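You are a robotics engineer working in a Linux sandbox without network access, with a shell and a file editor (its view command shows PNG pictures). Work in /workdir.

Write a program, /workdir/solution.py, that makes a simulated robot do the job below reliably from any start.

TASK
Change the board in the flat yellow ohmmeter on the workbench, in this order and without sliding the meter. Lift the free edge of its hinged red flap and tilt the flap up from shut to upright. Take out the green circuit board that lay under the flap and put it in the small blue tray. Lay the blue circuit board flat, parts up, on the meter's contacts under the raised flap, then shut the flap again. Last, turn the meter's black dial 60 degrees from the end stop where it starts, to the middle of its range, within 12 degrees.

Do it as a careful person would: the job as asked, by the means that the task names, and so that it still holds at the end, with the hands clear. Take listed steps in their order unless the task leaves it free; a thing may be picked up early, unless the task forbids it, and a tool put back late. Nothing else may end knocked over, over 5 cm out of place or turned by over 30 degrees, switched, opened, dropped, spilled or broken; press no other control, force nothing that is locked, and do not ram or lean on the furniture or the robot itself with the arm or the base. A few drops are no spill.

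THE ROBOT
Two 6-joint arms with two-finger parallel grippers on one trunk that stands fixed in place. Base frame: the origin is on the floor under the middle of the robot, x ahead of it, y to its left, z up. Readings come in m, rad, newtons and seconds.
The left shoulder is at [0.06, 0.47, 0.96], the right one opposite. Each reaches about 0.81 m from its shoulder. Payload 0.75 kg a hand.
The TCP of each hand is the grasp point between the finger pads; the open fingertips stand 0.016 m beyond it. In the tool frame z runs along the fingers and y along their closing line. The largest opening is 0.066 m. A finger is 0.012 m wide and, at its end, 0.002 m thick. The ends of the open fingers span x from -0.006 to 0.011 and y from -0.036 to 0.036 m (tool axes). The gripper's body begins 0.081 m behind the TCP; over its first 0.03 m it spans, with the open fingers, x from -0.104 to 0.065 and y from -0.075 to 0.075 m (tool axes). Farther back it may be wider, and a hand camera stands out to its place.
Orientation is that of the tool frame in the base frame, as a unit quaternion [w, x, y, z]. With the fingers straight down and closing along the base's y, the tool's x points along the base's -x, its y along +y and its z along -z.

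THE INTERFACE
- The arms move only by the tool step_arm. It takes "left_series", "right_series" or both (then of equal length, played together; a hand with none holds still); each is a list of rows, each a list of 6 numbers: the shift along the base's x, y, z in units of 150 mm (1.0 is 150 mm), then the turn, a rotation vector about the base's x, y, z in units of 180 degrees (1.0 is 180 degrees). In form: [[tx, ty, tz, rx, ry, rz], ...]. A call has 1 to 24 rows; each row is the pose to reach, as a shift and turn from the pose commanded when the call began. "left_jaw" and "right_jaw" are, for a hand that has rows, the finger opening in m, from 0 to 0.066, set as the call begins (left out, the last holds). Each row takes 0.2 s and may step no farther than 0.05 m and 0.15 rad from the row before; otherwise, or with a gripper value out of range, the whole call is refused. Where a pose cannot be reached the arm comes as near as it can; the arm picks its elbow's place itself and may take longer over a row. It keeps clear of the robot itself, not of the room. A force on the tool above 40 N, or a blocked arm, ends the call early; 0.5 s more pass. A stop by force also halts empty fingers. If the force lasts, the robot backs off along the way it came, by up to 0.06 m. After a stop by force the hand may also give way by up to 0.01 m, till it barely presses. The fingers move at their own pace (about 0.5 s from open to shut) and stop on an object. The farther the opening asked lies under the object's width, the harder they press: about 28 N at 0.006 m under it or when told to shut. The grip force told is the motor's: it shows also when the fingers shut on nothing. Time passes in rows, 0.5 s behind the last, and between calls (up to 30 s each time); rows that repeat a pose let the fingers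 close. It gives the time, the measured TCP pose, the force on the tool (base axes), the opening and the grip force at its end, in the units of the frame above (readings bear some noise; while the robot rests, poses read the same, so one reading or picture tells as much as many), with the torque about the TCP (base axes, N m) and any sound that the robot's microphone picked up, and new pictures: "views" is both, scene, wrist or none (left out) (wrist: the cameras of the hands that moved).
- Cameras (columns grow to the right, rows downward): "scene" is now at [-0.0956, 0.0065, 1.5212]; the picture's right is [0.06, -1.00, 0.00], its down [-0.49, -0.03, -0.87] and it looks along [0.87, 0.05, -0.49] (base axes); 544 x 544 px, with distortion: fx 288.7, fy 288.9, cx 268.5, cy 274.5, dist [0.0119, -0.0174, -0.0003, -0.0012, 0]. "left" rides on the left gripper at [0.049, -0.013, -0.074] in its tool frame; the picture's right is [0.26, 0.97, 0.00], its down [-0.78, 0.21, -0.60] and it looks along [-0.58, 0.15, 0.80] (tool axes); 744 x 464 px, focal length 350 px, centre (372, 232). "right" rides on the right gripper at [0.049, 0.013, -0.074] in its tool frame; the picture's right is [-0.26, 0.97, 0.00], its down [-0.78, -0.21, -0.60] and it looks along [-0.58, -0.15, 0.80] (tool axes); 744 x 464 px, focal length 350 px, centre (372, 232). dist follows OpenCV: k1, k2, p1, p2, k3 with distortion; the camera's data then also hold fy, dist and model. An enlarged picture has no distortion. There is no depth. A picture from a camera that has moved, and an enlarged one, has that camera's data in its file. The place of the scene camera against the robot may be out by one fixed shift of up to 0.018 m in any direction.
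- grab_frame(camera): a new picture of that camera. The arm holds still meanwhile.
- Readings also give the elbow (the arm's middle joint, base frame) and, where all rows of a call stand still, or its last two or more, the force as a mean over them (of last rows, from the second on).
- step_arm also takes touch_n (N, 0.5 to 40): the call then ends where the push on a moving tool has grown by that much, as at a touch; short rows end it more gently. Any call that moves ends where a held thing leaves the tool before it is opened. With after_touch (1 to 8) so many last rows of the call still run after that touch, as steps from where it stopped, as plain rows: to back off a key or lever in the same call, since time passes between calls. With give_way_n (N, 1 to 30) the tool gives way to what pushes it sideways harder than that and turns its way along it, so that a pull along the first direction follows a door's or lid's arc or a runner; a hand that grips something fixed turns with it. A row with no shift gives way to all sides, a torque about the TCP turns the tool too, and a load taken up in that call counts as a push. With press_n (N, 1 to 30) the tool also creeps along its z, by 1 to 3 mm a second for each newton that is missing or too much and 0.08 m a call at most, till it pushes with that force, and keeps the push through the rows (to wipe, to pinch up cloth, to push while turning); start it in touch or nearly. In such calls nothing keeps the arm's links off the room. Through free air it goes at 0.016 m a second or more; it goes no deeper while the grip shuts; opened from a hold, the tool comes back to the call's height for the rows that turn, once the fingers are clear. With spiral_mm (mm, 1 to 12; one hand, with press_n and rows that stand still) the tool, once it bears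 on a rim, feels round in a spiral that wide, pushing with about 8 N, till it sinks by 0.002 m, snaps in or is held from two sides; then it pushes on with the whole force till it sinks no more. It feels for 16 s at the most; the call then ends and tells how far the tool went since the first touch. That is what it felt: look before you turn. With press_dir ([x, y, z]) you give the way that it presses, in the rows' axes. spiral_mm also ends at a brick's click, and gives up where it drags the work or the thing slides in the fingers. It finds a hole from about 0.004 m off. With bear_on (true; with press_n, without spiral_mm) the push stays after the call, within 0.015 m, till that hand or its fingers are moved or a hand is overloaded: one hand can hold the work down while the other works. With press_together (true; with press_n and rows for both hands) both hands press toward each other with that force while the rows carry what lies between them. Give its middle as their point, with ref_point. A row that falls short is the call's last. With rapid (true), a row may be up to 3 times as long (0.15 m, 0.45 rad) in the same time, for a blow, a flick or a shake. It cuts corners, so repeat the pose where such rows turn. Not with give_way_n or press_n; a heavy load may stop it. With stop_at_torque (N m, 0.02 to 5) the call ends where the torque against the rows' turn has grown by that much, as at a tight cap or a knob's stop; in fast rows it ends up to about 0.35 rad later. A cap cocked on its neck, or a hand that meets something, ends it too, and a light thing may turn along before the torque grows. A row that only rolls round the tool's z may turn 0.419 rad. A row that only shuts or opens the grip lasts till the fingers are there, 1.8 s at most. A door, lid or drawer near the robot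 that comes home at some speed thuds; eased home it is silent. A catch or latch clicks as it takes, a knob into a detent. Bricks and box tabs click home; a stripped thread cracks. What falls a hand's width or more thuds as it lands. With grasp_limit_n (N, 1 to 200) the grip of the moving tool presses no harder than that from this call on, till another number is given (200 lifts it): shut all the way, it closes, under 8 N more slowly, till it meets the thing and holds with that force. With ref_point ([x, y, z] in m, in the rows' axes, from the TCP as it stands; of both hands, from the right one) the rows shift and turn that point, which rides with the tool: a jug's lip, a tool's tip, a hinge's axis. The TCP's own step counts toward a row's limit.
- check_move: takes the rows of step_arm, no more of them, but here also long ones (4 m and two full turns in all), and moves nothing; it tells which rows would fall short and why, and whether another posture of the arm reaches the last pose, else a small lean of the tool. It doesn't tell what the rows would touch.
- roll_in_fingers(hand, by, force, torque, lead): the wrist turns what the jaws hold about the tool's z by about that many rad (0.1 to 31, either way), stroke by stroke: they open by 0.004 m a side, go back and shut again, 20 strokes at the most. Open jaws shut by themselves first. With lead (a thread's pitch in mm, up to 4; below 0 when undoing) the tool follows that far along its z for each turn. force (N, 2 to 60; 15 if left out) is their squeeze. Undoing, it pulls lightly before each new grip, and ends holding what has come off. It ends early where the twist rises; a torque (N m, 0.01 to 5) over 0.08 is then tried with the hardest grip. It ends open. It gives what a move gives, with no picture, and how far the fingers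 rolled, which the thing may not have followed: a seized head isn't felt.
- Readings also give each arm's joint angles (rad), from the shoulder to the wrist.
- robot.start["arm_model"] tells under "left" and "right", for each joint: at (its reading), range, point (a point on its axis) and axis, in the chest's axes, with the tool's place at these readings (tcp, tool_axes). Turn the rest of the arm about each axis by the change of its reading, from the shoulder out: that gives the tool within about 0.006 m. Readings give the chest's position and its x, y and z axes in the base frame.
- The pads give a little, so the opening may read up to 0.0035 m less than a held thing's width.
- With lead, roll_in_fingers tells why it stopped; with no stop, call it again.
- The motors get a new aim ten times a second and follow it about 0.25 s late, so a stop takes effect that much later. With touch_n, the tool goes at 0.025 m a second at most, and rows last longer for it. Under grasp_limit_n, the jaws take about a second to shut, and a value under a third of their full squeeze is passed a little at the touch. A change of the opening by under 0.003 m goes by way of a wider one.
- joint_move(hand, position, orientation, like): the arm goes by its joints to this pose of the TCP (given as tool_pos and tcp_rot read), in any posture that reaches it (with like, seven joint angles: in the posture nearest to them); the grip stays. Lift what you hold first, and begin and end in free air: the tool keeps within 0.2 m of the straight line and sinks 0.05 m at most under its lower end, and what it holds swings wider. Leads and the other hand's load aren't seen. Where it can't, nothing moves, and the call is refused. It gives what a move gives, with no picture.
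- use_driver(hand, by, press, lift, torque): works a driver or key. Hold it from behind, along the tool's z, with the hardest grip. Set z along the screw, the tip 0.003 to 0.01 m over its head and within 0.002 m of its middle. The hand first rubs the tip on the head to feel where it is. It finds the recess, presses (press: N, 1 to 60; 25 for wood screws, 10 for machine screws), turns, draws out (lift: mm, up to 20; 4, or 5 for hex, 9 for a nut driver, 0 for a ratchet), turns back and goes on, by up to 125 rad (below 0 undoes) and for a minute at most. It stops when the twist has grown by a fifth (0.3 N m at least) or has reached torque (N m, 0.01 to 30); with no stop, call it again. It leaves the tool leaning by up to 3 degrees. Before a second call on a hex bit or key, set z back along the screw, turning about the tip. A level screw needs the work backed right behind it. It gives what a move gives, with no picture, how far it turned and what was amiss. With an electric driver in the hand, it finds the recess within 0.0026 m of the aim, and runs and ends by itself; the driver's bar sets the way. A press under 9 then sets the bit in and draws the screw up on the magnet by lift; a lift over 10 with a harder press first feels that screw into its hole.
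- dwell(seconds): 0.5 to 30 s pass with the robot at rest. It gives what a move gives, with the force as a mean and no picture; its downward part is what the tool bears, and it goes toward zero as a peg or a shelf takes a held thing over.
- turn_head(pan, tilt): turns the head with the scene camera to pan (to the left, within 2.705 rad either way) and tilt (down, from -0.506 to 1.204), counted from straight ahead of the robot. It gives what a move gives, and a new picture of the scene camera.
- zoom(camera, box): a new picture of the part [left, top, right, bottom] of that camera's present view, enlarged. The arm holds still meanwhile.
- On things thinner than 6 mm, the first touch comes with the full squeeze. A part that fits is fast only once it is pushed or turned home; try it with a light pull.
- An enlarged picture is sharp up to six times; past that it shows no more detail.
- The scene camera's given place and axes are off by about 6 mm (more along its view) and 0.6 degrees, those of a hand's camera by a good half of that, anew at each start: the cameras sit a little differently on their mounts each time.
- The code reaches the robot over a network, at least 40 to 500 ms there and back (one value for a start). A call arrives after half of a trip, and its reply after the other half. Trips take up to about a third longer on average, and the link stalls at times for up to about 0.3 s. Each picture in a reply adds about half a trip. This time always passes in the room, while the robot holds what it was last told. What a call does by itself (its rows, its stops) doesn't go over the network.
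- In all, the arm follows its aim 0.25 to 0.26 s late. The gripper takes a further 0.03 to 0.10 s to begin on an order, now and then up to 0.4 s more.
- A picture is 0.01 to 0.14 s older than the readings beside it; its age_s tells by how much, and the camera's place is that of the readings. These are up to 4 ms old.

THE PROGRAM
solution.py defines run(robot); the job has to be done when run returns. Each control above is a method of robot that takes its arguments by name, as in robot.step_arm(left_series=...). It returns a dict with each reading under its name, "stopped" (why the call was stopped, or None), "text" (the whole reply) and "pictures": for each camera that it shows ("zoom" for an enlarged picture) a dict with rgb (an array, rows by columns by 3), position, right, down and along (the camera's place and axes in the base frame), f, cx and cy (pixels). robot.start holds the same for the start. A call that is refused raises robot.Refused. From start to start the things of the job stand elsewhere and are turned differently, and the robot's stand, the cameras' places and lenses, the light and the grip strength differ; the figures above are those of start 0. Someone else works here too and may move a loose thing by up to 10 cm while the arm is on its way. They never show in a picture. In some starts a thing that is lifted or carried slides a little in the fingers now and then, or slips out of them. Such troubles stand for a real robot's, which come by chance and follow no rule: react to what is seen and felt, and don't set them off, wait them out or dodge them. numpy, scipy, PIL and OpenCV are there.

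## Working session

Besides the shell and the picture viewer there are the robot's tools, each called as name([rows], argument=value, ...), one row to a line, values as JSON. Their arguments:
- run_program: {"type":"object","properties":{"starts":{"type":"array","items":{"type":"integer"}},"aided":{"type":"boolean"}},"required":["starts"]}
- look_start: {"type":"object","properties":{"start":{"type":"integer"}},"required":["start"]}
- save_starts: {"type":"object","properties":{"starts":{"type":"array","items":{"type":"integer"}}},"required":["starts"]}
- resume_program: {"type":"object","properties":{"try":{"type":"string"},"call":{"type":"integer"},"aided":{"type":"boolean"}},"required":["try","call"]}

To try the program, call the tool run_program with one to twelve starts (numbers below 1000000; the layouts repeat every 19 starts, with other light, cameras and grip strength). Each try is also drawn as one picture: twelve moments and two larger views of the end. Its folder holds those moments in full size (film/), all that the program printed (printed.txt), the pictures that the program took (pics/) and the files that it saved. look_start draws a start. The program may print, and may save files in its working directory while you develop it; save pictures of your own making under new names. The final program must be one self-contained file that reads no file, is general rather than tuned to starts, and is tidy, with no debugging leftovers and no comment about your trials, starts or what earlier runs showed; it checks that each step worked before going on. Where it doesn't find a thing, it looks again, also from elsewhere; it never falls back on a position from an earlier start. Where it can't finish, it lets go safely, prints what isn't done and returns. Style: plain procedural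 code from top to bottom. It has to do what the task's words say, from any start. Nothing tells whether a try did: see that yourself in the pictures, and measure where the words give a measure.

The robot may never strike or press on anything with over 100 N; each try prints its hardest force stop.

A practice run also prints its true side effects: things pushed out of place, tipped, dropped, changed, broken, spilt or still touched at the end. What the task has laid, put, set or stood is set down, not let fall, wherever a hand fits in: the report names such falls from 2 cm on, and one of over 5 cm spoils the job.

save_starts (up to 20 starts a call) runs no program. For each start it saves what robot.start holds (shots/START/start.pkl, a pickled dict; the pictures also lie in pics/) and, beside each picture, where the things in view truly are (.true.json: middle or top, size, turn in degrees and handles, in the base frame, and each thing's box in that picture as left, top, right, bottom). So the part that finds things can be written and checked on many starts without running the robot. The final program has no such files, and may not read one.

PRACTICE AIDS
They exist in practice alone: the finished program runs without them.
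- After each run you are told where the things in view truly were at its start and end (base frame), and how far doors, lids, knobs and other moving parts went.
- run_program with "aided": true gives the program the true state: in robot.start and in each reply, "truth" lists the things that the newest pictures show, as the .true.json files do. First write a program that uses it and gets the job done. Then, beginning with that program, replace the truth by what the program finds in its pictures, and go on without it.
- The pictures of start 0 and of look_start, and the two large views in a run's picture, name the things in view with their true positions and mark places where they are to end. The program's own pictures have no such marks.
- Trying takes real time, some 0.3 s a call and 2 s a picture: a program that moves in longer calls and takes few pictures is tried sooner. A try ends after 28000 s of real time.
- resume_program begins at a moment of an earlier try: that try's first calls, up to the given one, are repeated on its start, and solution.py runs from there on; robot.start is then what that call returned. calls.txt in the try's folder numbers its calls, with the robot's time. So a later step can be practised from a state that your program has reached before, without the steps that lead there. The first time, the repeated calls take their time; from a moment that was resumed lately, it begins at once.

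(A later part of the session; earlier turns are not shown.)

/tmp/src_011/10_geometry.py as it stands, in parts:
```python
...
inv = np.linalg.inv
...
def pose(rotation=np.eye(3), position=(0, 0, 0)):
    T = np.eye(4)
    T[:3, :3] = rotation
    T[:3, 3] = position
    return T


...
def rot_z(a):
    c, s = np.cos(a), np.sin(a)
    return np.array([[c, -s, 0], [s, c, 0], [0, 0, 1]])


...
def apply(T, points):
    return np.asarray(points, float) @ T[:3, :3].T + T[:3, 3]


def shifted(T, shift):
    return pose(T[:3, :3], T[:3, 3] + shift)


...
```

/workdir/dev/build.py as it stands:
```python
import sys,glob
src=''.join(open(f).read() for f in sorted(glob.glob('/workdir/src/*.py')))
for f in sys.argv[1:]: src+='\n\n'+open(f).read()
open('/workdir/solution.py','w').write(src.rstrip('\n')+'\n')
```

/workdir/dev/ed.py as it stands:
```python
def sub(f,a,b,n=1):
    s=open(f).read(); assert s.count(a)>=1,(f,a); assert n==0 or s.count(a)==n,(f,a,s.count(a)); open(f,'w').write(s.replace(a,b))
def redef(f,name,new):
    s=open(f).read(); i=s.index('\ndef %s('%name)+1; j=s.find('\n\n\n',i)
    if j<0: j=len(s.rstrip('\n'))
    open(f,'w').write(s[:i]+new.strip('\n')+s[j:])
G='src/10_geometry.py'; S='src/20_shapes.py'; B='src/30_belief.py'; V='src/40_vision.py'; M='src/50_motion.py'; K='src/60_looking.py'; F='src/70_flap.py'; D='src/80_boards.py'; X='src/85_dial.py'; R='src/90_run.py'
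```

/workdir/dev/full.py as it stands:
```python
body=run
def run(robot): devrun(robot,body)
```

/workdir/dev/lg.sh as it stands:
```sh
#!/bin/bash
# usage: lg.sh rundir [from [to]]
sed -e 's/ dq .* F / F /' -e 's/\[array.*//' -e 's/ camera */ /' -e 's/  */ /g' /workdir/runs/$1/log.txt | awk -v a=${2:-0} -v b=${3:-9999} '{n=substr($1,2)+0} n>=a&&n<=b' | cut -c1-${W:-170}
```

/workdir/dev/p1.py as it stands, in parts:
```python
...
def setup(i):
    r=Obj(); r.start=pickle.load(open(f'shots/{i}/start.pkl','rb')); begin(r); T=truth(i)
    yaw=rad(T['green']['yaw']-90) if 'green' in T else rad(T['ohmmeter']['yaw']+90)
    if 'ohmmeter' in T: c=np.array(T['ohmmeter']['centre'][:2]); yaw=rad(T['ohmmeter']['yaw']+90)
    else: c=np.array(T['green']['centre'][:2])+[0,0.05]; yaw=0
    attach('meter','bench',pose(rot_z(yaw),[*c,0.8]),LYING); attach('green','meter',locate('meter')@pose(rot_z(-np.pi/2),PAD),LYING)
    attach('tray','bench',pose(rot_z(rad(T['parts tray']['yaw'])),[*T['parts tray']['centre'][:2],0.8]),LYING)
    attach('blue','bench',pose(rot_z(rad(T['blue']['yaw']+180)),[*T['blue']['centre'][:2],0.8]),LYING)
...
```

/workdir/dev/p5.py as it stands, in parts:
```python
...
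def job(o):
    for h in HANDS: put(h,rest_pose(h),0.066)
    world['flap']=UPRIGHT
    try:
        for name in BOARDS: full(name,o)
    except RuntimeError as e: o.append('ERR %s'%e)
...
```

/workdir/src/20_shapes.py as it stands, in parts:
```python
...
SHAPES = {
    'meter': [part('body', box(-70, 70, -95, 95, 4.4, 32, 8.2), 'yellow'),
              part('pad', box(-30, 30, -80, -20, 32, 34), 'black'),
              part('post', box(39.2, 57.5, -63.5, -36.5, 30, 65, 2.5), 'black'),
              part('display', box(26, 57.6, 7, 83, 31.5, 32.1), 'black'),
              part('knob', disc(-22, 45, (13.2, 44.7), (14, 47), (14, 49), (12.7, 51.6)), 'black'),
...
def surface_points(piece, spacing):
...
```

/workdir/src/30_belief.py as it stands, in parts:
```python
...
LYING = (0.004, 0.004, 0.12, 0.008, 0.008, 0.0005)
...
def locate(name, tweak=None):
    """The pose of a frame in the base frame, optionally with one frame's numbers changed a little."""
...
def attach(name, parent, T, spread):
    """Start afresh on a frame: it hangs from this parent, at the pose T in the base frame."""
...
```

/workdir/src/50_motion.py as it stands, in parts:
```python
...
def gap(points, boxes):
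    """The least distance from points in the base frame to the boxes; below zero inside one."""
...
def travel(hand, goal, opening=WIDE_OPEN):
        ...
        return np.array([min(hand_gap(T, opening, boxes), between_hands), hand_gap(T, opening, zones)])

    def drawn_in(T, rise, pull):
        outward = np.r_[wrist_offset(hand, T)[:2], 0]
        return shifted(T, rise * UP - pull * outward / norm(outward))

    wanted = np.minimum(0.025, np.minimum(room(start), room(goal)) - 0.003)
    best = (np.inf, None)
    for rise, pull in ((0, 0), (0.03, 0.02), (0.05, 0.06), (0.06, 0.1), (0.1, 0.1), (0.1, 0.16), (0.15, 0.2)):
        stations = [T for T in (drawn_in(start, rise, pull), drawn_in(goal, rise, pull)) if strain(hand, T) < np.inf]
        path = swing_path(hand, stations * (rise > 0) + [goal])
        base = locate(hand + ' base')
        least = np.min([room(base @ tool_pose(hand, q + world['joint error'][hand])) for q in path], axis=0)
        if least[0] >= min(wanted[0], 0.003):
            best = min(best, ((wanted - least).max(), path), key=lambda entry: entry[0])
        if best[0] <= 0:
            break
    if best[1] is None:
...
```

```bash
cd /workdir && python3 - <<'E'
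exec(open('dev/ed.py').read())
sub(M,"""    for rise, pull in ((0, 0), (0.03, 0.02), (0.05, 0.06), (0.06, 0.1), (0.1, 0.1), (0.1, 0.16), (0.15, 0.2)):
""","""    detours = sorted(itertools.product((0.03, 0.06, 0.1, 0.15, 0.2), (0.02, 0.06, 0.1, 0.16)), key=sum)
    for rise, pull in [(0, 0)] + detours:
""")
E
cat > dev/p6.py <<'E'
NOMAIN2=1; exec(open('/workdir/dev/p5.py').read())
def rect_gap(a,b):
    P=apply(locate(a),surface_points(SHAPES[a][0],0.01)); T=locate(b); s=SHAPES[b][0]['points']
    lo,hi=s.min(0),s.max(0); lo[2]=-1;hi[2]=1
    return gap(P,[(inv(T),lo,hi)])
for seed in map(int,sys.argv[1:]):
    rng=np.random.default_rng(seed); i=seed%19; setup(i); o=['%d(%d)'%(seed,i)]
    for name in('tray','blue'):
        T0=locate(name)
        while 1:
            a=rng.uniform(0,2*np.pi); d=rng.uniform(0.04,0.1); T=shifted(T0,d*np.array([np.cos(a),np.sin(a),0]))@pose(rot_z(rng.uniform(-.5,.5)))
            attach(name,'bench',T,LYING); uv=(inv(locate('meter'))@T)[:2,3]
            if -0.03<uv[0]<(0.085 if name=='tray' else 0.12) and rect_gap(name,'meter')>0.008 and (i==1 or T[0,3]<(0.69 if name=='tray' else 0.73)): break
        o.append('%s%s'%(name[0],np.round(uv*1000).astype(int)))
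    job(o); print(*o,flush=True)
E
export OMP_NUM_THREADS=1; python3 dev/p5.py 1; (timeout 550 python3 dev/p6.py $(seq 0 2 28) > /tmp/p2a.txt 2>&1 &  timeout 550 python3 dev/p6.py $(seq 1 2 29) > /tmp/p2b.txt 2>&1; wait); cat /tmp/p2a.txt /tmp/p2b.txt | sed -e 's/ c[23] h[0-9]* g[0-9]* [0-9]*s//g'
```

```text
1 | l 35/33 c0.1 r291 6s c2 h98 g16 1s lay 128/33 z4 r286 | l 43/33 c0.1 r420 1s c3 h76 g6 5s lay 70/33 z34 r293
0(0) t[ 33 240] b[  35 -222] | r 20/33 c6.6 r561 18s meet lay -12/49 z15 r472 | r 67/41 c0.2 r566 0s lay -5/41 z34 r565
2(2) t[ 52 259] b[  47 -215] | r 50/45 c4.7 r540 14s meet lay -44/45 z11 r501 | r 81/37 c0.1 r565 0s lay 35/37 z34 r568
4(4) t[-13 182] b[  22 -159] | r 55/49 c6.1 r546 16s meet lay -19/41 z11 r454 | r 28/37 c0.2 r528 0s lay 35/37 z34 r571
6(6) t[ -8 278] b[  51 -225] | r 50/41 c5.2 r529 13s meet lay -46/45 z11 r453 | r 0/33 c0.0 r527 0s lay 15/33 z34 r560
8(8) t[ -9 232] b[  -2 -164] | r 50/41 c5.6 r544 11s meet lay -72/45 z11 r564 | r 67/37 c0.1 r569 0s lay -10/37 z34 r569
10(10) t[ 75 253] b[  22 -302] | r 75/41 c6.0 r568 11s meet lay -24/41 z7 r535 | r 25/33 c0.0 r489 0s lay 15/33 z34 r554
12(12) t[-24 427] b[  39 -207] | r 50/41 c7.9 r535 17s meet lay -97/45 z11 r571 | r 36/33 c0.0 r555 0s lay 0/33 z34 r559
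14(14) t[ 45 167] b[ 101 -203] | r 20/37 c5.6 r525 16s meet lay 1/49 z15 r574 | r -24/33 c0.1 r569 0s lay 70/33 z34 r568
16(16) t[ 53 246] b[  27 -161] | r 20/37 c5.8 r518 14s meet lay -44/49 z15 r520 | r -9/33 c0.0 r549 0s lay 65/33 z34 r553
18(18) t[-29 236] b[  52 -202] | r 55/45 c5.5 r563 9s meet lay -66/41 z7 r562 | r 34/45 c0.5 r567 0s lay -5/45 z34 r562
20(1) t[ 27 313] b[  81 -256] | l 135/33 c0.0 r458 3s lay 26/33 z4 r260 | l 25/33 c0.0 r446 1s lay 80/33 z34 r312
22(3) t[-19 255] b[  78 -207] | r 20/37 c5.3 r522 16s meet lay -68/49 z15 r484 | r -4/37 c0.1 r563 0s lay 70/37 z34 r553
24(5) t[  7 270] b[  16 -208] | r 20/37 c5.0 r556 13s meet lay -72/49 z15 r504 | r -39/33 c0.0 r542 0s lay 35/33 z34 r565
26(7) t[ 12 266] b[  40 -187] | r 70/45 c5.3 r575 12s meet lay -9/41 z7 r452 | r -34/45 c0.7 r571 0s lay 70/45 z34 r575
28(9) t[ 34 196] b[  71 -219] | r 20/37 c5.4 r519 13s meet lay -1/49 z15 r547 | r 20/33 c0.0 r550 0s lay -10/33 z34 r559
1(1) t[ 16 204] b[  98 -237] | l 35/33 c0.1 r291 8s lay 124/33 z4 r308 | l 31/33 c0.0 r437 1s lay 55/33 z34 r266
3(3) t[ 63 244] b[  77 -175] | r 75/41 c6.5 r557 15s meet lay -27/45 z15 r523 | r 49/45 c0.5 r567 0s lay -25/45 z34 r568
5(5) t[ 28 256] b[  54 -182] | r 20/37 c5.0 r556 15s meet lay -83/49 z15 r558 | r -34/41 c0.3 r570 0s lay 70/41 z34 r571
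7(7) t[-11 260] b[  60 -167] | r 70/45 c4.0 r575 15s meet lay 21/41 z7 r478 | r -15/41 c0.2 r561 0s lay 55/41 z34 r565
9(9) t[ 82 190] b[  15 -209] | r 20/37 c5.9 r519 11s meet lay -53/49 z15 r581 | r 30/33 c0.0 r504 0s lay -10/33 z34 r559
11(11) t[ 44 306] b[ 115 -185] | r 75/41 c6.8 r568 14s meet lay -25/41 z7 r487 | r 28/45 c1.9 r580 0s lay -15/45 z34 r566
13(13) t[-27 269] b[  53 -166] | r 50/41 c5.2 r538 11s meet lay -71/45 z11 r528 | r -31/33 c0.0 r567 0s lay 40/33 z34 r554
15(15) t[ 38 201] b[ 105 -193] | r 20/33 c4.9 r512 13s meet lay -3/49 z15 r572 | r -13/33 c0.0 r567 0s lay -15/33 z34 r550
17(17) t[ 15 214] b[  26 -152] | r 45/41 c5.2 r524 16s meet lay -7/45 z11 r506 | r -40/33 c0.0 r562 0s lay 30/33 z34 r545
19(0) t[-12 219] b[  34 -225] | r 20/33 c5.4 r561 16s meet lay 27/49 z15 r531 | r 56/33 c0.0 r556 0s lay 15/33 z34 r564
21(2) t[ 15 223] b[  65 -199] | r 55/45 c5.6 r545 13s meet lay -36/41 z7 r478 | r -34/45 c0.5 r572 1s lay 70/45 z34 r567
23(4) t[ 14 220] b[  32 -220] | r 70/49 c5.4 r569 15s meet lay -27/37 z11 r473 | r 0/37 c0.2 r509 0s lay 35/37 z34 r571
25(6) t[ 72 326] b[   5 -192] | r 50/41 c5.0 r529 14s meet lay -54/45 z11 r535 | r 7/33 c0.0 r493 0s lay 15/33 z34 r560
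27(8) t[ 21 325] b[   7 -191] | r 35/41 c5.6 r531 9s meet lay 12/49 z15 r525 | r 60/37 c0.1 r562 0s lay -5/37 z34 r562
29(10) t[ 28 244] b[   7 -179] | r 75/41 c6.6 r568 12s meet lay -30/41 z7 r497 | r -8/33 c0.0 r506 0s lay 5/33 z34 r562
```

```bash
cd /workdir && python3 dev/build.py dev/tail.py dev/full.py
```

```text
(no output)
```

run_program(starts=[72,61,62,63,64,65])

```text
start 72: the program ran to its end; ended at 308 s after 121 calls; force stops 0; side effects: none; picture: runs/015_start72/film.png
truly, at the start (base frame, m): ohmmeter clamp middle [0.6, -0.185, 0.871], turned to -0.0 degrees (shut 0.0, open 100.0); circuit board middle [0.608, -0.185, 0.84], turned 90.0 degrees; parts tray middle [0.677, 0.149, 0.812], turned -174.0 degrees; circuit board middle [0.725, -0.268, 0.806], turned -86.0 degrees; ohmmeter range dial middle [0.586, -0.09, 0.846], turned to -0.0 degrees (shut 0.0, open 120.0)
truly, at the end (base frame, m): ohmmeter clamp middle [0.6, -0.187, 0.871], turned to -0.0 degrees (shut 0.0, open 100.0); circuit board middle [0.67, 0.139, 0.81], turned -172.0 degrees; parts tray middle [0.674, 0.143, 0.812], turned -172.0 degrees; circuit board middle [0.602, -0.188, 0.84], turned -90.0 degrees; ohmmeter range dial middle [0.585, -0.092, 0.846], turned to 60.5 degrees (shut 0.0, open 120.0)
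truly, parts that move: ohmmeter clamp turns from 0 (shut) to 100 (open) degrees: -0 at the start, -0 to 91.9 on the way, -0 at the end; ohmmeter range dial turns from 0 (shut) to 120 (open) degrees: -0 at the start, -0 to 60.5 on the way, 60.5 at the end; workshop bench third drawer slides from 0 (shut) to 330 (open) mm: 0 at the start, 0 to 0 on the way, 0 at the end; pillar drill chuck guard turns from 0 (shut) to 120 (open) degrees: 0 at the start, 0 to 0 on the way, 0 at the end; soldering station temperature dial turns from 0 (shut) to 180 (open) degrees: 0 at the start, 0 to 0 on the way, 0 at the end; pillar drill chuck turns from 0 (shut) to 360 (open) degrees: 0 at the start, 0 to 0 on the way, 0 at the end; soldering station switch turns from 0 (shut) to 50 (open) degrees: -0 at the start, -0 to -0 on the way, -0 at the end; pillar drill quill slides from 0 (shut) to 60 (open) mm: -0 at the start, -0 to -0 on the way, -0 at the end
The board is changed and the dial is set.
calls 121 cpu 97

start 61: the program ran to its end; ended at 217 s after 104 calls; force stops 0; side effects: none; picture: runs/015_start61/film.png
truly, at the start (base frame, m): ohmmeter clamp middle [0.6, -0.04, 0.871], turned to -0.0 degrees (shut 0.0, open 100.0); circuit board middle [0.608, -0.04, 0.84], turned 90.0 degrees; parts tray middle [0.686, 0.218, 0.812], turned 162.0 degrees; circuit board middle [0.7, -0.15, 0.806], turned 83.0 degrees; ohmmeter range dial middle [0.586, 0.055, 0.846], turned to -0.0 degrees (shut 0.0, open 120.0); ohmmeter middle [0.608, 0.01, 0.833], turned -90.0 degrees; battery middle [0.59, -0.21, 0.807], turned 180.0 degrees
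truly, at the end (base frame, m): ohmmeter clamp middle [0.599, -0.04, 0.871], turned to -0.0 degrees (shut 0.0, open 100.0); circuit board middle [0.68, 0.218, 0.81], turned 162.0 degrees; parts tray middle [0.682, 0.219, 0.812], turned 162.0 degrees; circuit board middle [0.605, -0.041, 0.84], turned 90.0 degrees; ohmmeter contacts top [0.607, -0.04, 0.834], turned -89.0 degrees; ohmmeter range dial middle [0.584, 0.055, 0.846], turned to 62.6 degrees (shut 0.0, open 120.0); hand brush middle [0.615, -0.53, 0.839], turned 93.0 degrees
truly, parts that move: ohmmeter clamp turns from 0 (shut) to 100 (open) degrees: -0 at the start, -0 to 92.4 on the way, -0 at the end; ohmmeter range dial turns from 0 (shut) to 120 (open) degrees: -0 at the start, -0 to 62.7 on the way, 62.6 at the end; workshop bench third drawer slides from 0 (shut) to 330 (open) mm: 0 at the start, 0 to 0 on the way, 0 at the end; soldering station temperature dial turns from 0 (shut) to 180 (open) degrees: 0 at the start, 0 to 0 on the way, 0 at the end; soldering station switch turns from 0 (shut) to 50 (open) degrees: -0 at the start, -0 to -0 on the way, -0 at the end; pillar drill chuck guard turns from 0 (shut) to 120 (open) degrees: 0 at the start, 0 to 0 on the way, 0 at the end; pillar drill chuck turns from 0 (shut) to 360 (open) degrees: 0 at the start, 0 to 0 on the way, 0 at the end; pillar drill switch turns from 0 (shut) to 50 (open) degrees: -0 at the start, -0 to -0 on the way, -0 at the end
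The board is changed and the dial is set.
calls 104 cpu 47

start 62: the program ran to its end; ended at 265 s after 102 calls; force stops 0; side effects: none; picture: runs/015_start62/film.png
truly, at the start (base frame, m): ohmmeter clamp middle [0.6, -0.074, 0.871], turned to -0.0 degrees (shut 0.0, open 100.0); circuit board middle [0.608, -0.074, 0.84], turned 90.0 degrees; parts tray middle [0.646, 0.19, 0.812], turned -76.0 degrees; circuit board middle [0.698, -0.229, 0.806], turned 12.0 degrees; ohmmeter range dial middle [0.586, 0.021, 0.846], turned to -0.0 degrees (shut 0.0, open 120.0); ohmmeter middle [0.608, -0.024, 0.833], turned -90.0 degrees
truly, at the end (base frame, m): ohmmeter clamp middle [0.599, -0.071, 0.871], turned to -0.0 degrees (shut 0.0, open 100.0); circuit board middle [0.653, 0.189, 0.81], turned -165.0 degrees; parts tray middle [0.646, 0.19, 0.812], turned -76.0 degrees; circuit board middle [0.608, -0.072, 0.84], turned 90.0 degrees; ohmmeter contacts top [0.607, -0.071, 0.834], turned -90.0 degrees; ohmmeter range dial middle [0.585, 0.024, 0.846], turned to 60.2 degrees (shut 0.0, open 120.0); hand brush middle [0.615, -0.68, 0.839], turned 93.0 degrees
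truly, parts that move: ohmmeter clamp turns from 0 (shut) to 100 (open) degrees: -0 at the start, -0 to 93.8 on the way, -0 at the end; ohmmeter range dial turns from 0 (shut) to 120 (open) degrees: -0 at the start, -0 to 60.2 on the way, 60.2 at the end; pillar drill chuck guard turns from 0 (shut) to 120 (open) degrees: 0 at the start, 0 to 0 on the way, 0 at the end; pillar drill chuck turns from 0 (shut) to 360 (open) degrees: 0 at the start, 0 to 0 on the way, 0 at the end; workshop bench third drawer slides from 0 (shut) to 330 (open) mm: 0 at the start, 0 to 0 on the way, 0 at the end; soldering station temperature dial turns from 0 (shut) to 180 (open) degrees: 0 at the start, 0 to 0 on the way, 0 at the end; pillar drill quill slides from 0 (shut) to 60 (open) mm: -0 at the start, -0 to -0 on the way, -0 at the end; soldering station switch turns from 0 (shut) to 50 (open) degrees: -0 at the start, -0 to -0 on the way, -0 at the end
The board is changed and the dial is set.
calls 102 cpu 64

start 63: the program ran to its end; ended at 263 s after 107 calls; force stops 0; side effects: none; picture: runs/015_start63/film.png
truly, at the start (base frame, m): ohmmeter clamp middle [0.6, -0.111, 0.871], turned to -0.0 degrees (shut 0.0, open 100.0); circuit board middle [0.608, -0.111, 0.84], turned 90.0 degrees; parts tray middle [0.659, 0.231, 0.812], turned 52.0 degrees; circuit board middle [0.686, -0.233, 0.806], turned -115.0 degrees; ohmmeter range dial middle [0.586, -0.016, 0.846], turned to -0.0 degrees (shut 0.0, open 120.0); battery middle [0.59, -0.281, 0.807], turned 180.0 degrees; ohmmeter middle [0.608, -0.061, 0.833], turned -90.0 degrees
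truly, at the end (base frame, m): ohmmeter clamp middle [0.6, -0.111, 0.871], turned to -0.0 degrees (shut 0.0, open 100.0); circuit board middle [0.666, 0.225, 0.81], turned 144.0 degrees; parts tray middle [0.659, 0.231, 0.812], turned 52.0 degrees; circuit board middle [0.605, -0.11, 0.84], turned -90.0 degrees; ohmmeter contacts top [0.608, -0.111, 0.834], turned -90.0 degrees; ohmmeter range dial middle [0.587, -0.016, 0.846], turned to 60.8 degrees (shut 0.0, open 120.0)
truly, parts that move: ohmmeter clamp turns from 0 (shut) to 100 (open) degrees: -0 at the start, -0 to 90.1 on the way, -0 at the end; ohmmeter range dial turns from 0 (shut) to 120 (open) degrees: -0 at the start, -0 to 60.8 on the way, 60.8 at the end; workshop bench third drawer slides from 0 (shut) to 330 (open) mm: 0 at the start, 0 to 0 on the way, 0 at the end; pillar drill chuck guard turns from 0 (shut) to 120 (open) degrees: 0 at the start, 0 to 0 on the way, 0 at the end; soldering station temperature dial turns from 0 (shut) to 180 (open) degrees: 0 at the start, 0 to 0 on the way, 0 at the end; pillar drill chuck turns from 0 (shut) to 360 (open) degrees: 0 at the start, 0 to 0 on the way, 0 at the end; soldering station switch turns from 0 (shut) to 50 (open) degrees: -0 at the start, -0 to -0 on the way, -0 at the end; pillar drill quill slides from 0 (shut) to 60 (open) mm: -0 at the start, -0 to -0 on the way, -0 at the end
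The board is changed and the dial is set.
calls 107 cpu 47

start 64: the program ran to its end; ended at 182 s after 54 calls; force stops 0; side effects: none; picture: runs/015_start64/film.png
truly, at the start (base frame, m): ohmmeter clamp middle [0.6, -0.045, 0.871], turned to -0.0 degrees (shut 0.0, open 100.0); circuit board middle [0.608, -0.045, 0.84], turned 90.0 degrees; parts tray middle [0.588, 0.208, 0.812], turned 90.0 degrees; circuit board middle [0.579, -0.165, 0.806], turned 3.0 degrees; ohmmeter range dial middle [0.586, 0.05, 0.846], turned to -0.0 degrees (shut 0.0, open 120.0); ohmmeter middle [0.608, 0.005, 0.833], turned -90.0 degrees
truly, at the end (base frame, m): ohmmeter clamp middle [0.659, -0.045, 0.926], turned to 91.5 degrees (shut 0.0, open 100.0); circuit board middle [0.585, 0.207, 0.81], turned 171.0 degrees; parts tray middle [0.586, 0.207, 0.812], turned 90.0 degrees; circuit board middle [0.579, -0.165, 0.806], turned 3.0 degrees; ohmmeter contacts top [0.608, -0.045, 0.834], turned -90.0 degrees; ohmmeter range dial middle [0.586, 0.05, 0.846], turned to 0.0 degrees (shut 0.0, open 120.0); hand brush middle [0.615, -0.68, 0.839], turned 93.0 degrees
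truly, parts that move: ohmmeter clamp turns from 0 (shut) to 100 (open) degrees: -0 at the start, -0 to 91.5 on the way, 91.5 at the end; ohmmeter range dial turns from 0 (shut) to 120 (open) degrees: -0 at the start, -0 to -0 on the way, 0 at the end; pillar drill chuck guard turns from 0 (shut) to 120 (open) degrees: 0 at the start, 0 to 0 on the way, 0 at the end; pillar drill chuck turns from 0 (shut) to 360 (open) degrees: 0 at the start, 0 to 0 on the way, 0 at the end; pillar drill quill slides from 0 (shut) to 60 (open) mm: -0 at the start, -0 to -0 on the way, -0 at the end; workshop bench third drawer slides from 0 (shut) to 330 (open) mm: 0 at the start, 0 to 0 on the way, 0 at the end; soldering station temperature dial turns from 0 (shut) to 180 (open) degrees: 0 at the start, 0 to 0 on the way, 0 at the end; pillar drill feed lever turns from 0 (shut) to 90 (open) degrees: -0 at the start, -0 to -0 on the way, -0 at the end
Stopped: the green board has no way on. Not done: put the green board in the tray, lay the blue board on the contacts, shut the flap, turn the dial, confirm the result.
calls 54 cpu 128

start 65: the program ran to its end; ended at 86 s after 34 calls; force stops 0; side effects: none; picture: runs/015_start65/film.png
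truly, at the start (base frame, m): ohmmeter clamp middle [0.637, -0.16, 0.871], turned to -0.0 degrees (shut 0.0, open 100.0); circuit board middle [0.645, -0.16, 0.84], turned 90.0 degrees; parts tray middle [0.614, 0.212, 0.812], turned 24.0 degrees; circuit board middle [0.592, -0.279, 0.806], turned 173.0 degrees; ohmmeter range dial middle [0.623, -0.065, 0.846], turned to -0.0 degrees (shut 0.0, open 120.0); battery middle [0.628, -0.33, 0.807], turned -180.0 degrees; ohmmeter middle [0.645, -0.11, 0.833], turned -90.0 degrees
truly, at the end (base frame, m): ohmmeter clamp middle [0.649, -0.16, 0.871], turned to 0.0 degrees (shut 0.0, open 100.0); circuit board middle [0.657, -0.159, 0.84], turned 93.0 degrees; parts tray middle [0.614, 0.212, 0.812], turned 24.0 degrees; circuit board middle [0.592, -0.279, 0.806], turned 173.0 degrees; ohmmeter range dial middle [0.63, -0.066, 0.846], turned to 0.0 degrees (shut 0.0, open 120.0); hand brush middle [0.615, -0.68, 0.839], turned 93.0 degrees
truly, parts that move: ohmmeter clamp turns from 0 (shut) to 100 (open) degrees: -0 at the start, -0 to -0 on the way, 0 at the end; ohmmeter range dial turns from 0 (shut) to 120 (open) degrees: -0 at the start, -0 to -0 on the way, 0 at the end; workshop bench third drawer slides from 0 (shut) to 330 (open) mm: 0 at the start, 0 to 0 on the way, 0 at the end; soldering station temperature dial turns from 0 (shut) to 180 (open) degrees: 0 at the start, 0 to 0 on the way, 0 at the end; pillar drill chuck guard turns from 0 (shut) to 120 (open) degrees: 0 at the start, 0 to 0 on the way, 0 at the end; soldering station switch turns from 0 (shut) to 50 (open) degrees: -0 at the start, -0 to -0 on the way, -0 at the end; pillar drill chuck turns from 0 (shut) to 360 (open) degrees: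 0 at the start, 0 to 0 on the way, 0 at the end; pillar drill quill slides from 0 (shut) to 60 (open) mm: -0 at the start, -0 to -0 on the way, -0 at the end
Stopped: the flap cannot be seen. Not done: raise the flap, put the green board in the tray, lay the blue board on the contacts, shut the flap, turn the dial, confirm the result.
calls 34 cpu 34
```

```bash
cd /workdir; ls runs | tail -20; W=160 dev/lg.sh 015_start65
```

```text
013_start42
013_start43
013_start44
013_start45
013_start46
013_start47
013_start48
013_start49
013_start50
013_start51
014_start15
014_start58
014_start60
014_start68
015_start61
015_start62
015_start63
015_start64
015_start65
015_start72
[5] sight meter scene share 0.80 surprise 3.0 [ 0.2 1.1 -350.3 7.7 0.6 8.8]
[9] sight tray scene share 0.89 surprise 1.5 [ 0.7 -7.7 74.4 -10.1 -0.6 2.3]
[11] sight blue scene share 0.78 surprise 0.8 [-0.2 5.4 0.2 -0. 0. -0.2]
[11] meter@bench [ 627 -112 806] y0 t0 tray@bench [595 215 806] y24 t0 green@meter [ 627 -162 840] y-90 t0 blue@bench [ 576 -275 806] y-7 t0
[11] SNAP step0
[12] sight meter scene share 0.75 surprise 1.7 [ 0.3 1.1 -0.4 2.2 6.4 -1. ]
[12] flap share 0.86 angle 0.0
[13] move right at [ 588. -224.5 898.1] miss [ 2.6 -1.4 -0.8] F [-14.6, -3.1, 4.6] open 0.0661
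[14] sight right right share 0.86 surprise 2.8 [ 2.7 2. -4.2 -2.3 -0.7 7.5]
[14] sight meter right share 0.27 surprise 2.8 [ 86.8 53.8 -107.1 25.9 -15.9 16.4]
[15] sight meter scene share 0.82 surprise 0.5 [-0.8 1.6 -0.4 0.2 0. -0.3]
[16] move right at [ 590.9 -205.7 891.5] miss [-1.1 -0.3 -0.6] F [-15.0, -4.2, 4.3] open 0.0281
[17] sight meter right share 0.25 surprise 2.6 [ 54. 63.9 -121.5 26.9 -15.3 9.4]
[18] sight meter scene share 0.81 surprise 0.4 [-0.4 1.2 -0.2 0.1 0. -0.1]
[19] move right at [ 596.2 -191.5 887.1] miss [-0.7 0.7 0. ] F [-14.5, -5.0, 4.3] open 0.0281
[20] move right at [ 604.7 -168.8 878.8] miss [-0.3 1.3 0.3] F [-21.0, -6.8, 6.3] open 0.0282
[22] move right at [ 682.1 -171. 942.7] miss [-0.3 -0.8 -3.9] F [-25.0, -4.2, 2.4] open 0.024
[23] move right at [ 676.9 -171.8 945.3] miss [-0.7 -1.6 -1.7] F [28.9, 4.9, -4.8] open 0.04
[24] move right at [ 656.6 -223.9 967.2] miss [-1.6 -0.8 -0.5] F [24.2, 4.5, -3.6] open 0.04
[25] sight meter scene share 0.05 surprise 0.1 [0. 0.2 0.4 0.1 0.1 0. ]
[26] move right at [ 272.9 -538.1 1120. ] miss [-1.1 0.4 3.5] F [9.4, -0.6, 7.0] open 0.0661
[27] sight meter scene share 0.05 surprise 0.2 [0. 0.2 0.9 0.1 0.2 0. ]
[28] move right at [ 585.7 -132.8 904. ] miss [ 0.3 1. -2.2] F [-18.8, -13.7, -0.6] open 0.0661
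[29] sight right right share 0.92 surprise 0.3 [ 1. -0. -0.5 -0. 0. -0. ]
[29] sight meter right share 0.39 surprise 2.9 [ 46.5 17. -67.3 23.1 -9.7 -11.4]
[30] move right at [ 585.8 -179.1 943.5] miss [-0.1 -0.2 -0.6] F [2.5, 2.6, -7.1] open 0.0661
[31] sight right right share 0.91 surprise 0.4 [ 0.6 -0.1 -1.3 -0. -0. 0. ]
[31] sight meter right share 0.22 surprise 1.7 [ 21.2 -40.7 -45.3 25.2 -3.1 2.5]
[32] move right at [ 545.5 -108. 943. ] miss [ 0.1 -0.8 -1.1] F [-16.9, -16.5, -3.6] open 0.0661
[33] sight right right share 0.81 surprise 0.3 [-0. 0.2 -0.8 -0. -0. 0. ]
[33] sight meter right share 0.46 surprise 3.2 [ 60.3 45.5 -56. 14.1 -9.8 -21.7]
[34] move right at [ 272.2 -535.7 1118.5] miss [-1.8 2.9 1.9] F [9.0, -0.9, 7.2] open 0.0661
```

```bash
cd /workdir; wc -l src/*.py; cat src/70_flap.py src/60_looking.py
```

```text
  126 src/10_geometry.py
  108 src/20_shapes.py
  129 src/30_belief.py
  338 src/40_vision.py
  306 src/50_motion.py
  152 src/60_looking.py
   76 src/70_flap.py
  286 src/80_boards.py
   54 src/85_dial.py
   67 src/90_run.py
 1642 total
# ---------------------------------------------------------------- the flap
# It is led loosely between the fingers, not gripped, so that nothing tugs at the meter.

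FORK_RADIUS = 0.072
FORK_DEPTH = 0.017
FORK_OPENING = 0.024
UPRIGHT = rad(93)


def fork_pose(angle, azimuth, tilt, flip):
    """A tool pose that reaches in from the side with a finger on each face of the flap."""
    flap = flap_pose(angle)
    along = pointing(azimuth, tilt)[:, 2]
    closing = flap[:3, 2] - (flap[:3, 2] @ along) * along
    closing *= flip / norm(closing)
    axes = np.c_[np.cross(closing, along), closing, along]
    middle = apply(flap, [-FORK_RADIUS, np.sign(along[1]) * (FORK_DEPTH / 2 - 0.014), 0])
    tip = middle + along * FORK_DEPTH / 2 / abs(along[1])
    return locate('meter') @ pose(axes, tip - axes @ [0.0034, 0, 0.016])


def fork_slack(angle, azimuth, tilt, flip):
    """The angle by which the flap trails the middle of the fork."""
    along = pointing(azimuth, tilt)[:, 2]
    sine = abs(flap_pose(angle)[:3, 2] @ along)
    return (FORK_OPENING * np.sqrt(1 - sine ** 2) - FORK_DEPTH * sine / abs(along[1]) - 0.006) / 2 / FORK_RADIUS


def plan_fork():
    boxes = obstacles(skip=('flap', 'tab', 'foot'))
    options = []
    for hand, side, azimuth, tilt, flip in itertools.product(
            HANDS, (1, -1), rad(np.arange(50, 91, 5)), rad(np.arange(55, 81, 5)), (1, -1)):
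        fork = (side * azimuth, tilt, flip)
        arc = [fork_pose(angle, *fork) for angle in rad(np.linspace(-6, 99, 8))]
        poses = [backed_off(arc[0], 0.05)] + arc + [backed_off(arc[-1], 0.05)]
        cost = strain(hand, *poses)
        if cost < np.inf and np.abs(np.diff([joints_for(hand, T) for T in poses], axis=0)).max() < 0.8:
            cost += room_cost(min(fork_slack(angle, *fork) for angle in (0, UPRIGHT)), rad(4.5), rad(0.5))
            options.append((cost, lambda poses=poses: room_cost(
                min(hand_gap(T, FORK_OPENING, boxes) for T in poses), 0.016, 0.004), (hand, fork)))
    plan = cheapest(options)[1]
    if plan is None:
        raise RuntimeError('the flap is out of reach')
    return plan


def swing_flap(goal):
    hand, fork = plan_fork()
    start = world['flap']
    withdraw(other_hand(hand))
    travel(hand, backed_off(fork_pose(start, *fork), 0.06))
    if not look(hand, 'meter'):
        return
    glide(hand, backed_off(fork_pose(start, *fork), 0.04), opening=FORK_OPENING + 0.004 + 0.012 * np.sin(start))
    if not look(hand, 'meter'):
        return
    close_in(hand, backed_off(fork_pose(start, *fork), 0.025), backed_off(fork_pose(start, *fork), 0.04), 0.004)
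    glide(hand, fork_pose(start, *fork), stride=0.008)
    end = goal + np.sign(goal - start) * fork_slack(goal, *fork) - rad(2) * (goal == 0)
    arc = np.linspace(start, end, int(abs(end - start) / rad(5)) + 2)
    glide(hand, *[fork_pose(angle, *fork) for angle in arc], opening=FORK_OPENING, free=False)
    world['flap'], world['flap sure'] = goal, False
    glide(hand, fork_pose(goal, *fork), opening=FORK_OPENING + 0.004 + 0.012 * np.sin(goal), free=False)
    glide(hand, backed_off(fork_pose(goal, *fork), 0.06))


def set_flap(goal, tolerance):
    for swings in range(6):
        if abs(measure_flap() - goal) <= tolerance:
            return
        if swings < 5:
            attempt(swing_flap, goal)
    raise RuntimeError(f"the flap stays at {np.degrees(world['flap']):.0f} degrees")


# ---------------------------------------------------------------- looking

def scene_view(place=None):
    """A picture of the scene camera, enlarged round a place if one is given."""
    if place is None:
        return prepare(world['robot'].grab_frame(camera='scene')['pictures']['scene'], 'scene')
    lens = world['scene lens']
    seen = apply(inv(locate('scene camera')), place)
    half = max(0.16 * lens['f'] / seen[2], 45)
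    x, y = np.clip(project(lens, seen), half, np.array(lens['rgb'].shape[1::-1]) - half).tolist()
    reply = world['robot'].zoom(camera='scene', box=[x - half, y - half, x + half, y + half])
    return prepare(reply['pictures']['zoom'], 'scene')


def hand_view(hand):
    """A picture of a hand's camera. Open fingers in it show how the camera sits on the hand."""
    play(hand, [world['command'][hand]], views='wrist')
    picture = world['reply']['pictures'][hand]
    if opening_mm(hand) > 60:
        sight(hand, prepare(picture, hand), GOOD_FIT)
    return prepare(picture, hand)


def look(hand, *names):
    """Whether these things all show where expected, to the hand's camera or else to the head's."""
    view = hand_view(hand)
    if 'meter' not in names:
        sight('meter', view)
    for name in names:
        loosen(name, NUDGED * (name != 'meter' and world['parent'][name] not in HANDS))
        if not (sight(name, view) or sight(name, scene_view(locate(name)[:3, 3]))):
            return False
    return True


def face(pan, tilt):
    picture = note(world['robot'].turn_head(pan=float(pan), tilt=float(tilt)))['pictures']['scene']
    world['pose']['head'] = camera_pose(picture)
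    world['scene lens'] = picture
    loosen('scene camera', (0.003,) * 3 + (0.004,) * 3)


def viewing_pose(hand, place, azimuth):
    """A tool pose from which the hand's camera sees a place from a good way off; None if there is none."""
    boxes = obstacles() + machine_zones()
    options = []
    for tilt, turn, distance in itertools.product(rad([15, 25, 35]), rad([0, -20, 20]), (0.2, 0.25, 0.3)):
        axes = pointing(azimuth + turn, tilt)
        mount = world['pose'][hand + ' camera']
        T = pose(axes, place - axes @ apply(mount, distance * np.array([0, -0.35, 0.94])))
        options.append((strain(hand, T) + abs(turn) + 2 * tilt + 5 * distance,
                        lambda T=T: room_cost(hand_gap(T, WIDE_OPEN, boxes), 0.05, 0.025), T))
    return cheapest(options)[1]


def views_of(place):
    """Pictures of a place, the cheapest first: from the head, with the arms away, then from the free hands."""
    yield scene_view(place)
    for hand in HANDS:
        withdraw(hand)
    yield scene_view(place)
    for turn in rad([0, 30, -30]):
        for hand in sorted(HANDS, key=lambda hand: norm(place - SHOULDER[hand])):
            T = viewing_pose(hand, place, bearing(place - SHOULDER[hand]) + turn)
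            if T is not None and load_of(hand) is None and norm(place - SHOULDER[hand]) < 0.82:
                withdraw(other_hand(hand))
                travel(hand, T)
                yield hand_view(hand)


def find(name):
    """Search the bench for a thing: round where it was last, then wherever its colour shows, then from the hands."""
    places = [locate(name)[:3, 3]] if known(name) else []
    if places and spot(name, scene_view(places[0])):
        return
    for hand in HANDS:
        withdraw(hand)
    middle = locate('meter')[:3, 3] if known('meter') else apply(locate('head'), [0, 0, 0.9])
    blobs = sorted(blob_places(name, scene_view()), key=lambda place: norm(place - middle))
    views = []
    for place in places + blobs[:8]:
        views.append(scene_view(place))
        if spot(name, views[-1]):
            return
    if any(spot(name, view, thorough=True) for view in views[:2]):
        return
    places += [middle + side * locate('meter' if known('meter') else None)[:3, 1] for side in (0.2, -0.2, 0)]
    for place in places:
        for view in itertools.islice(views_of(place), 1, 4):
            if spot(name, view) or spot(name, view, thorough=True):
                return
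    raise RuntimeError(f'the {NOUN[name]} cannot be found')


def find_lost():
    for name in THINGS:
        if name in world['lost']:
            find(name)
            world['lost'].discard(name)


def flap_angle_in(view):
    """The angle at which the flap shows in a picture of the meter; None if it is hidden."""
    T = inv(locate(view['camera'])) @ locate('meter')
    others = SHAPES['meter'] + bystanders('meter', view)

    def fit(angle):
        pieces = [moved_part(piece, flap_pose(angle)) for piece in FLAP_SHAPE]
        points, normals, colours = outline(view, pieces, others, T, 4)
        if len(points) < 30:
            return 0.0, angle
        pixels = project(view, apply(T, points))
        miss, found = nearest_edges(view, view['free'], pixels, normals, colours, 5)
        return (found * np.exp(-0.5 * (miss / 2) ** 2)).sum() / (sample(view['free'], pixels).sum() + 10), angle

    rough = max(map(fit, rad(np.arange(0, 103, 3))))[1]
    share, angle = max(map(fit, rough + rad(np.arange(-2, 2.1, 0.5))))
    trace('flap', view, share, angle)
    return angle if share > 0.55 else None


def dial_angle_in(view):
    """Where the white mark on the knob points in the meter's frame; None if it does not show."""
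    T = inv(locate(view['camera'])) @ locate('meter')
    angles = rad(np.arange(-180, 180, 2))
    spokes = np.c_[np.cos(angles), np.sin(angles), 0 * angles][:, None] * np.linspace(0.005, 0.011, 7)[:, None]
    pixels = project(view, apply(T, spokes + np.r_[KNOB[:2], MARK_HEIGHT]))
    light = sample(view['smooth'][..., 1].copy(), pixels).mean(1)
    bright = np.maximum(light - (light.max() + np.median(light)) / 2, 0)
    pointer = bright @ np.exp(1j * angles) / (bright.sum() + 1e-9)
    trace('dial', view, light, pointer)
    if sample(view['free'], pixels).min() < 0.5 or light.max() < 1.6 * np.median(light) + 10 or abs(pointer) < 0.95:
        return None
    return np.angle(pointer)


def measure(what, angle_in):
    loosen('meter', NUDGED / 3)
    for view in views_of(locate('meter')[:3, 3]):
        angle = angle_in(view) if sight('meter', view) or spot('meter', view) else None
        if angle is not None:
            return angle
    raise RuntimeError(f'the {what} cannot be seen')


def measure_flap():
    world['flap sure'] = False
    world['flap'] = max(0.0, measure('flap', flap_angle_in))
    world['flap sure'] = True
    return world['flap']
```

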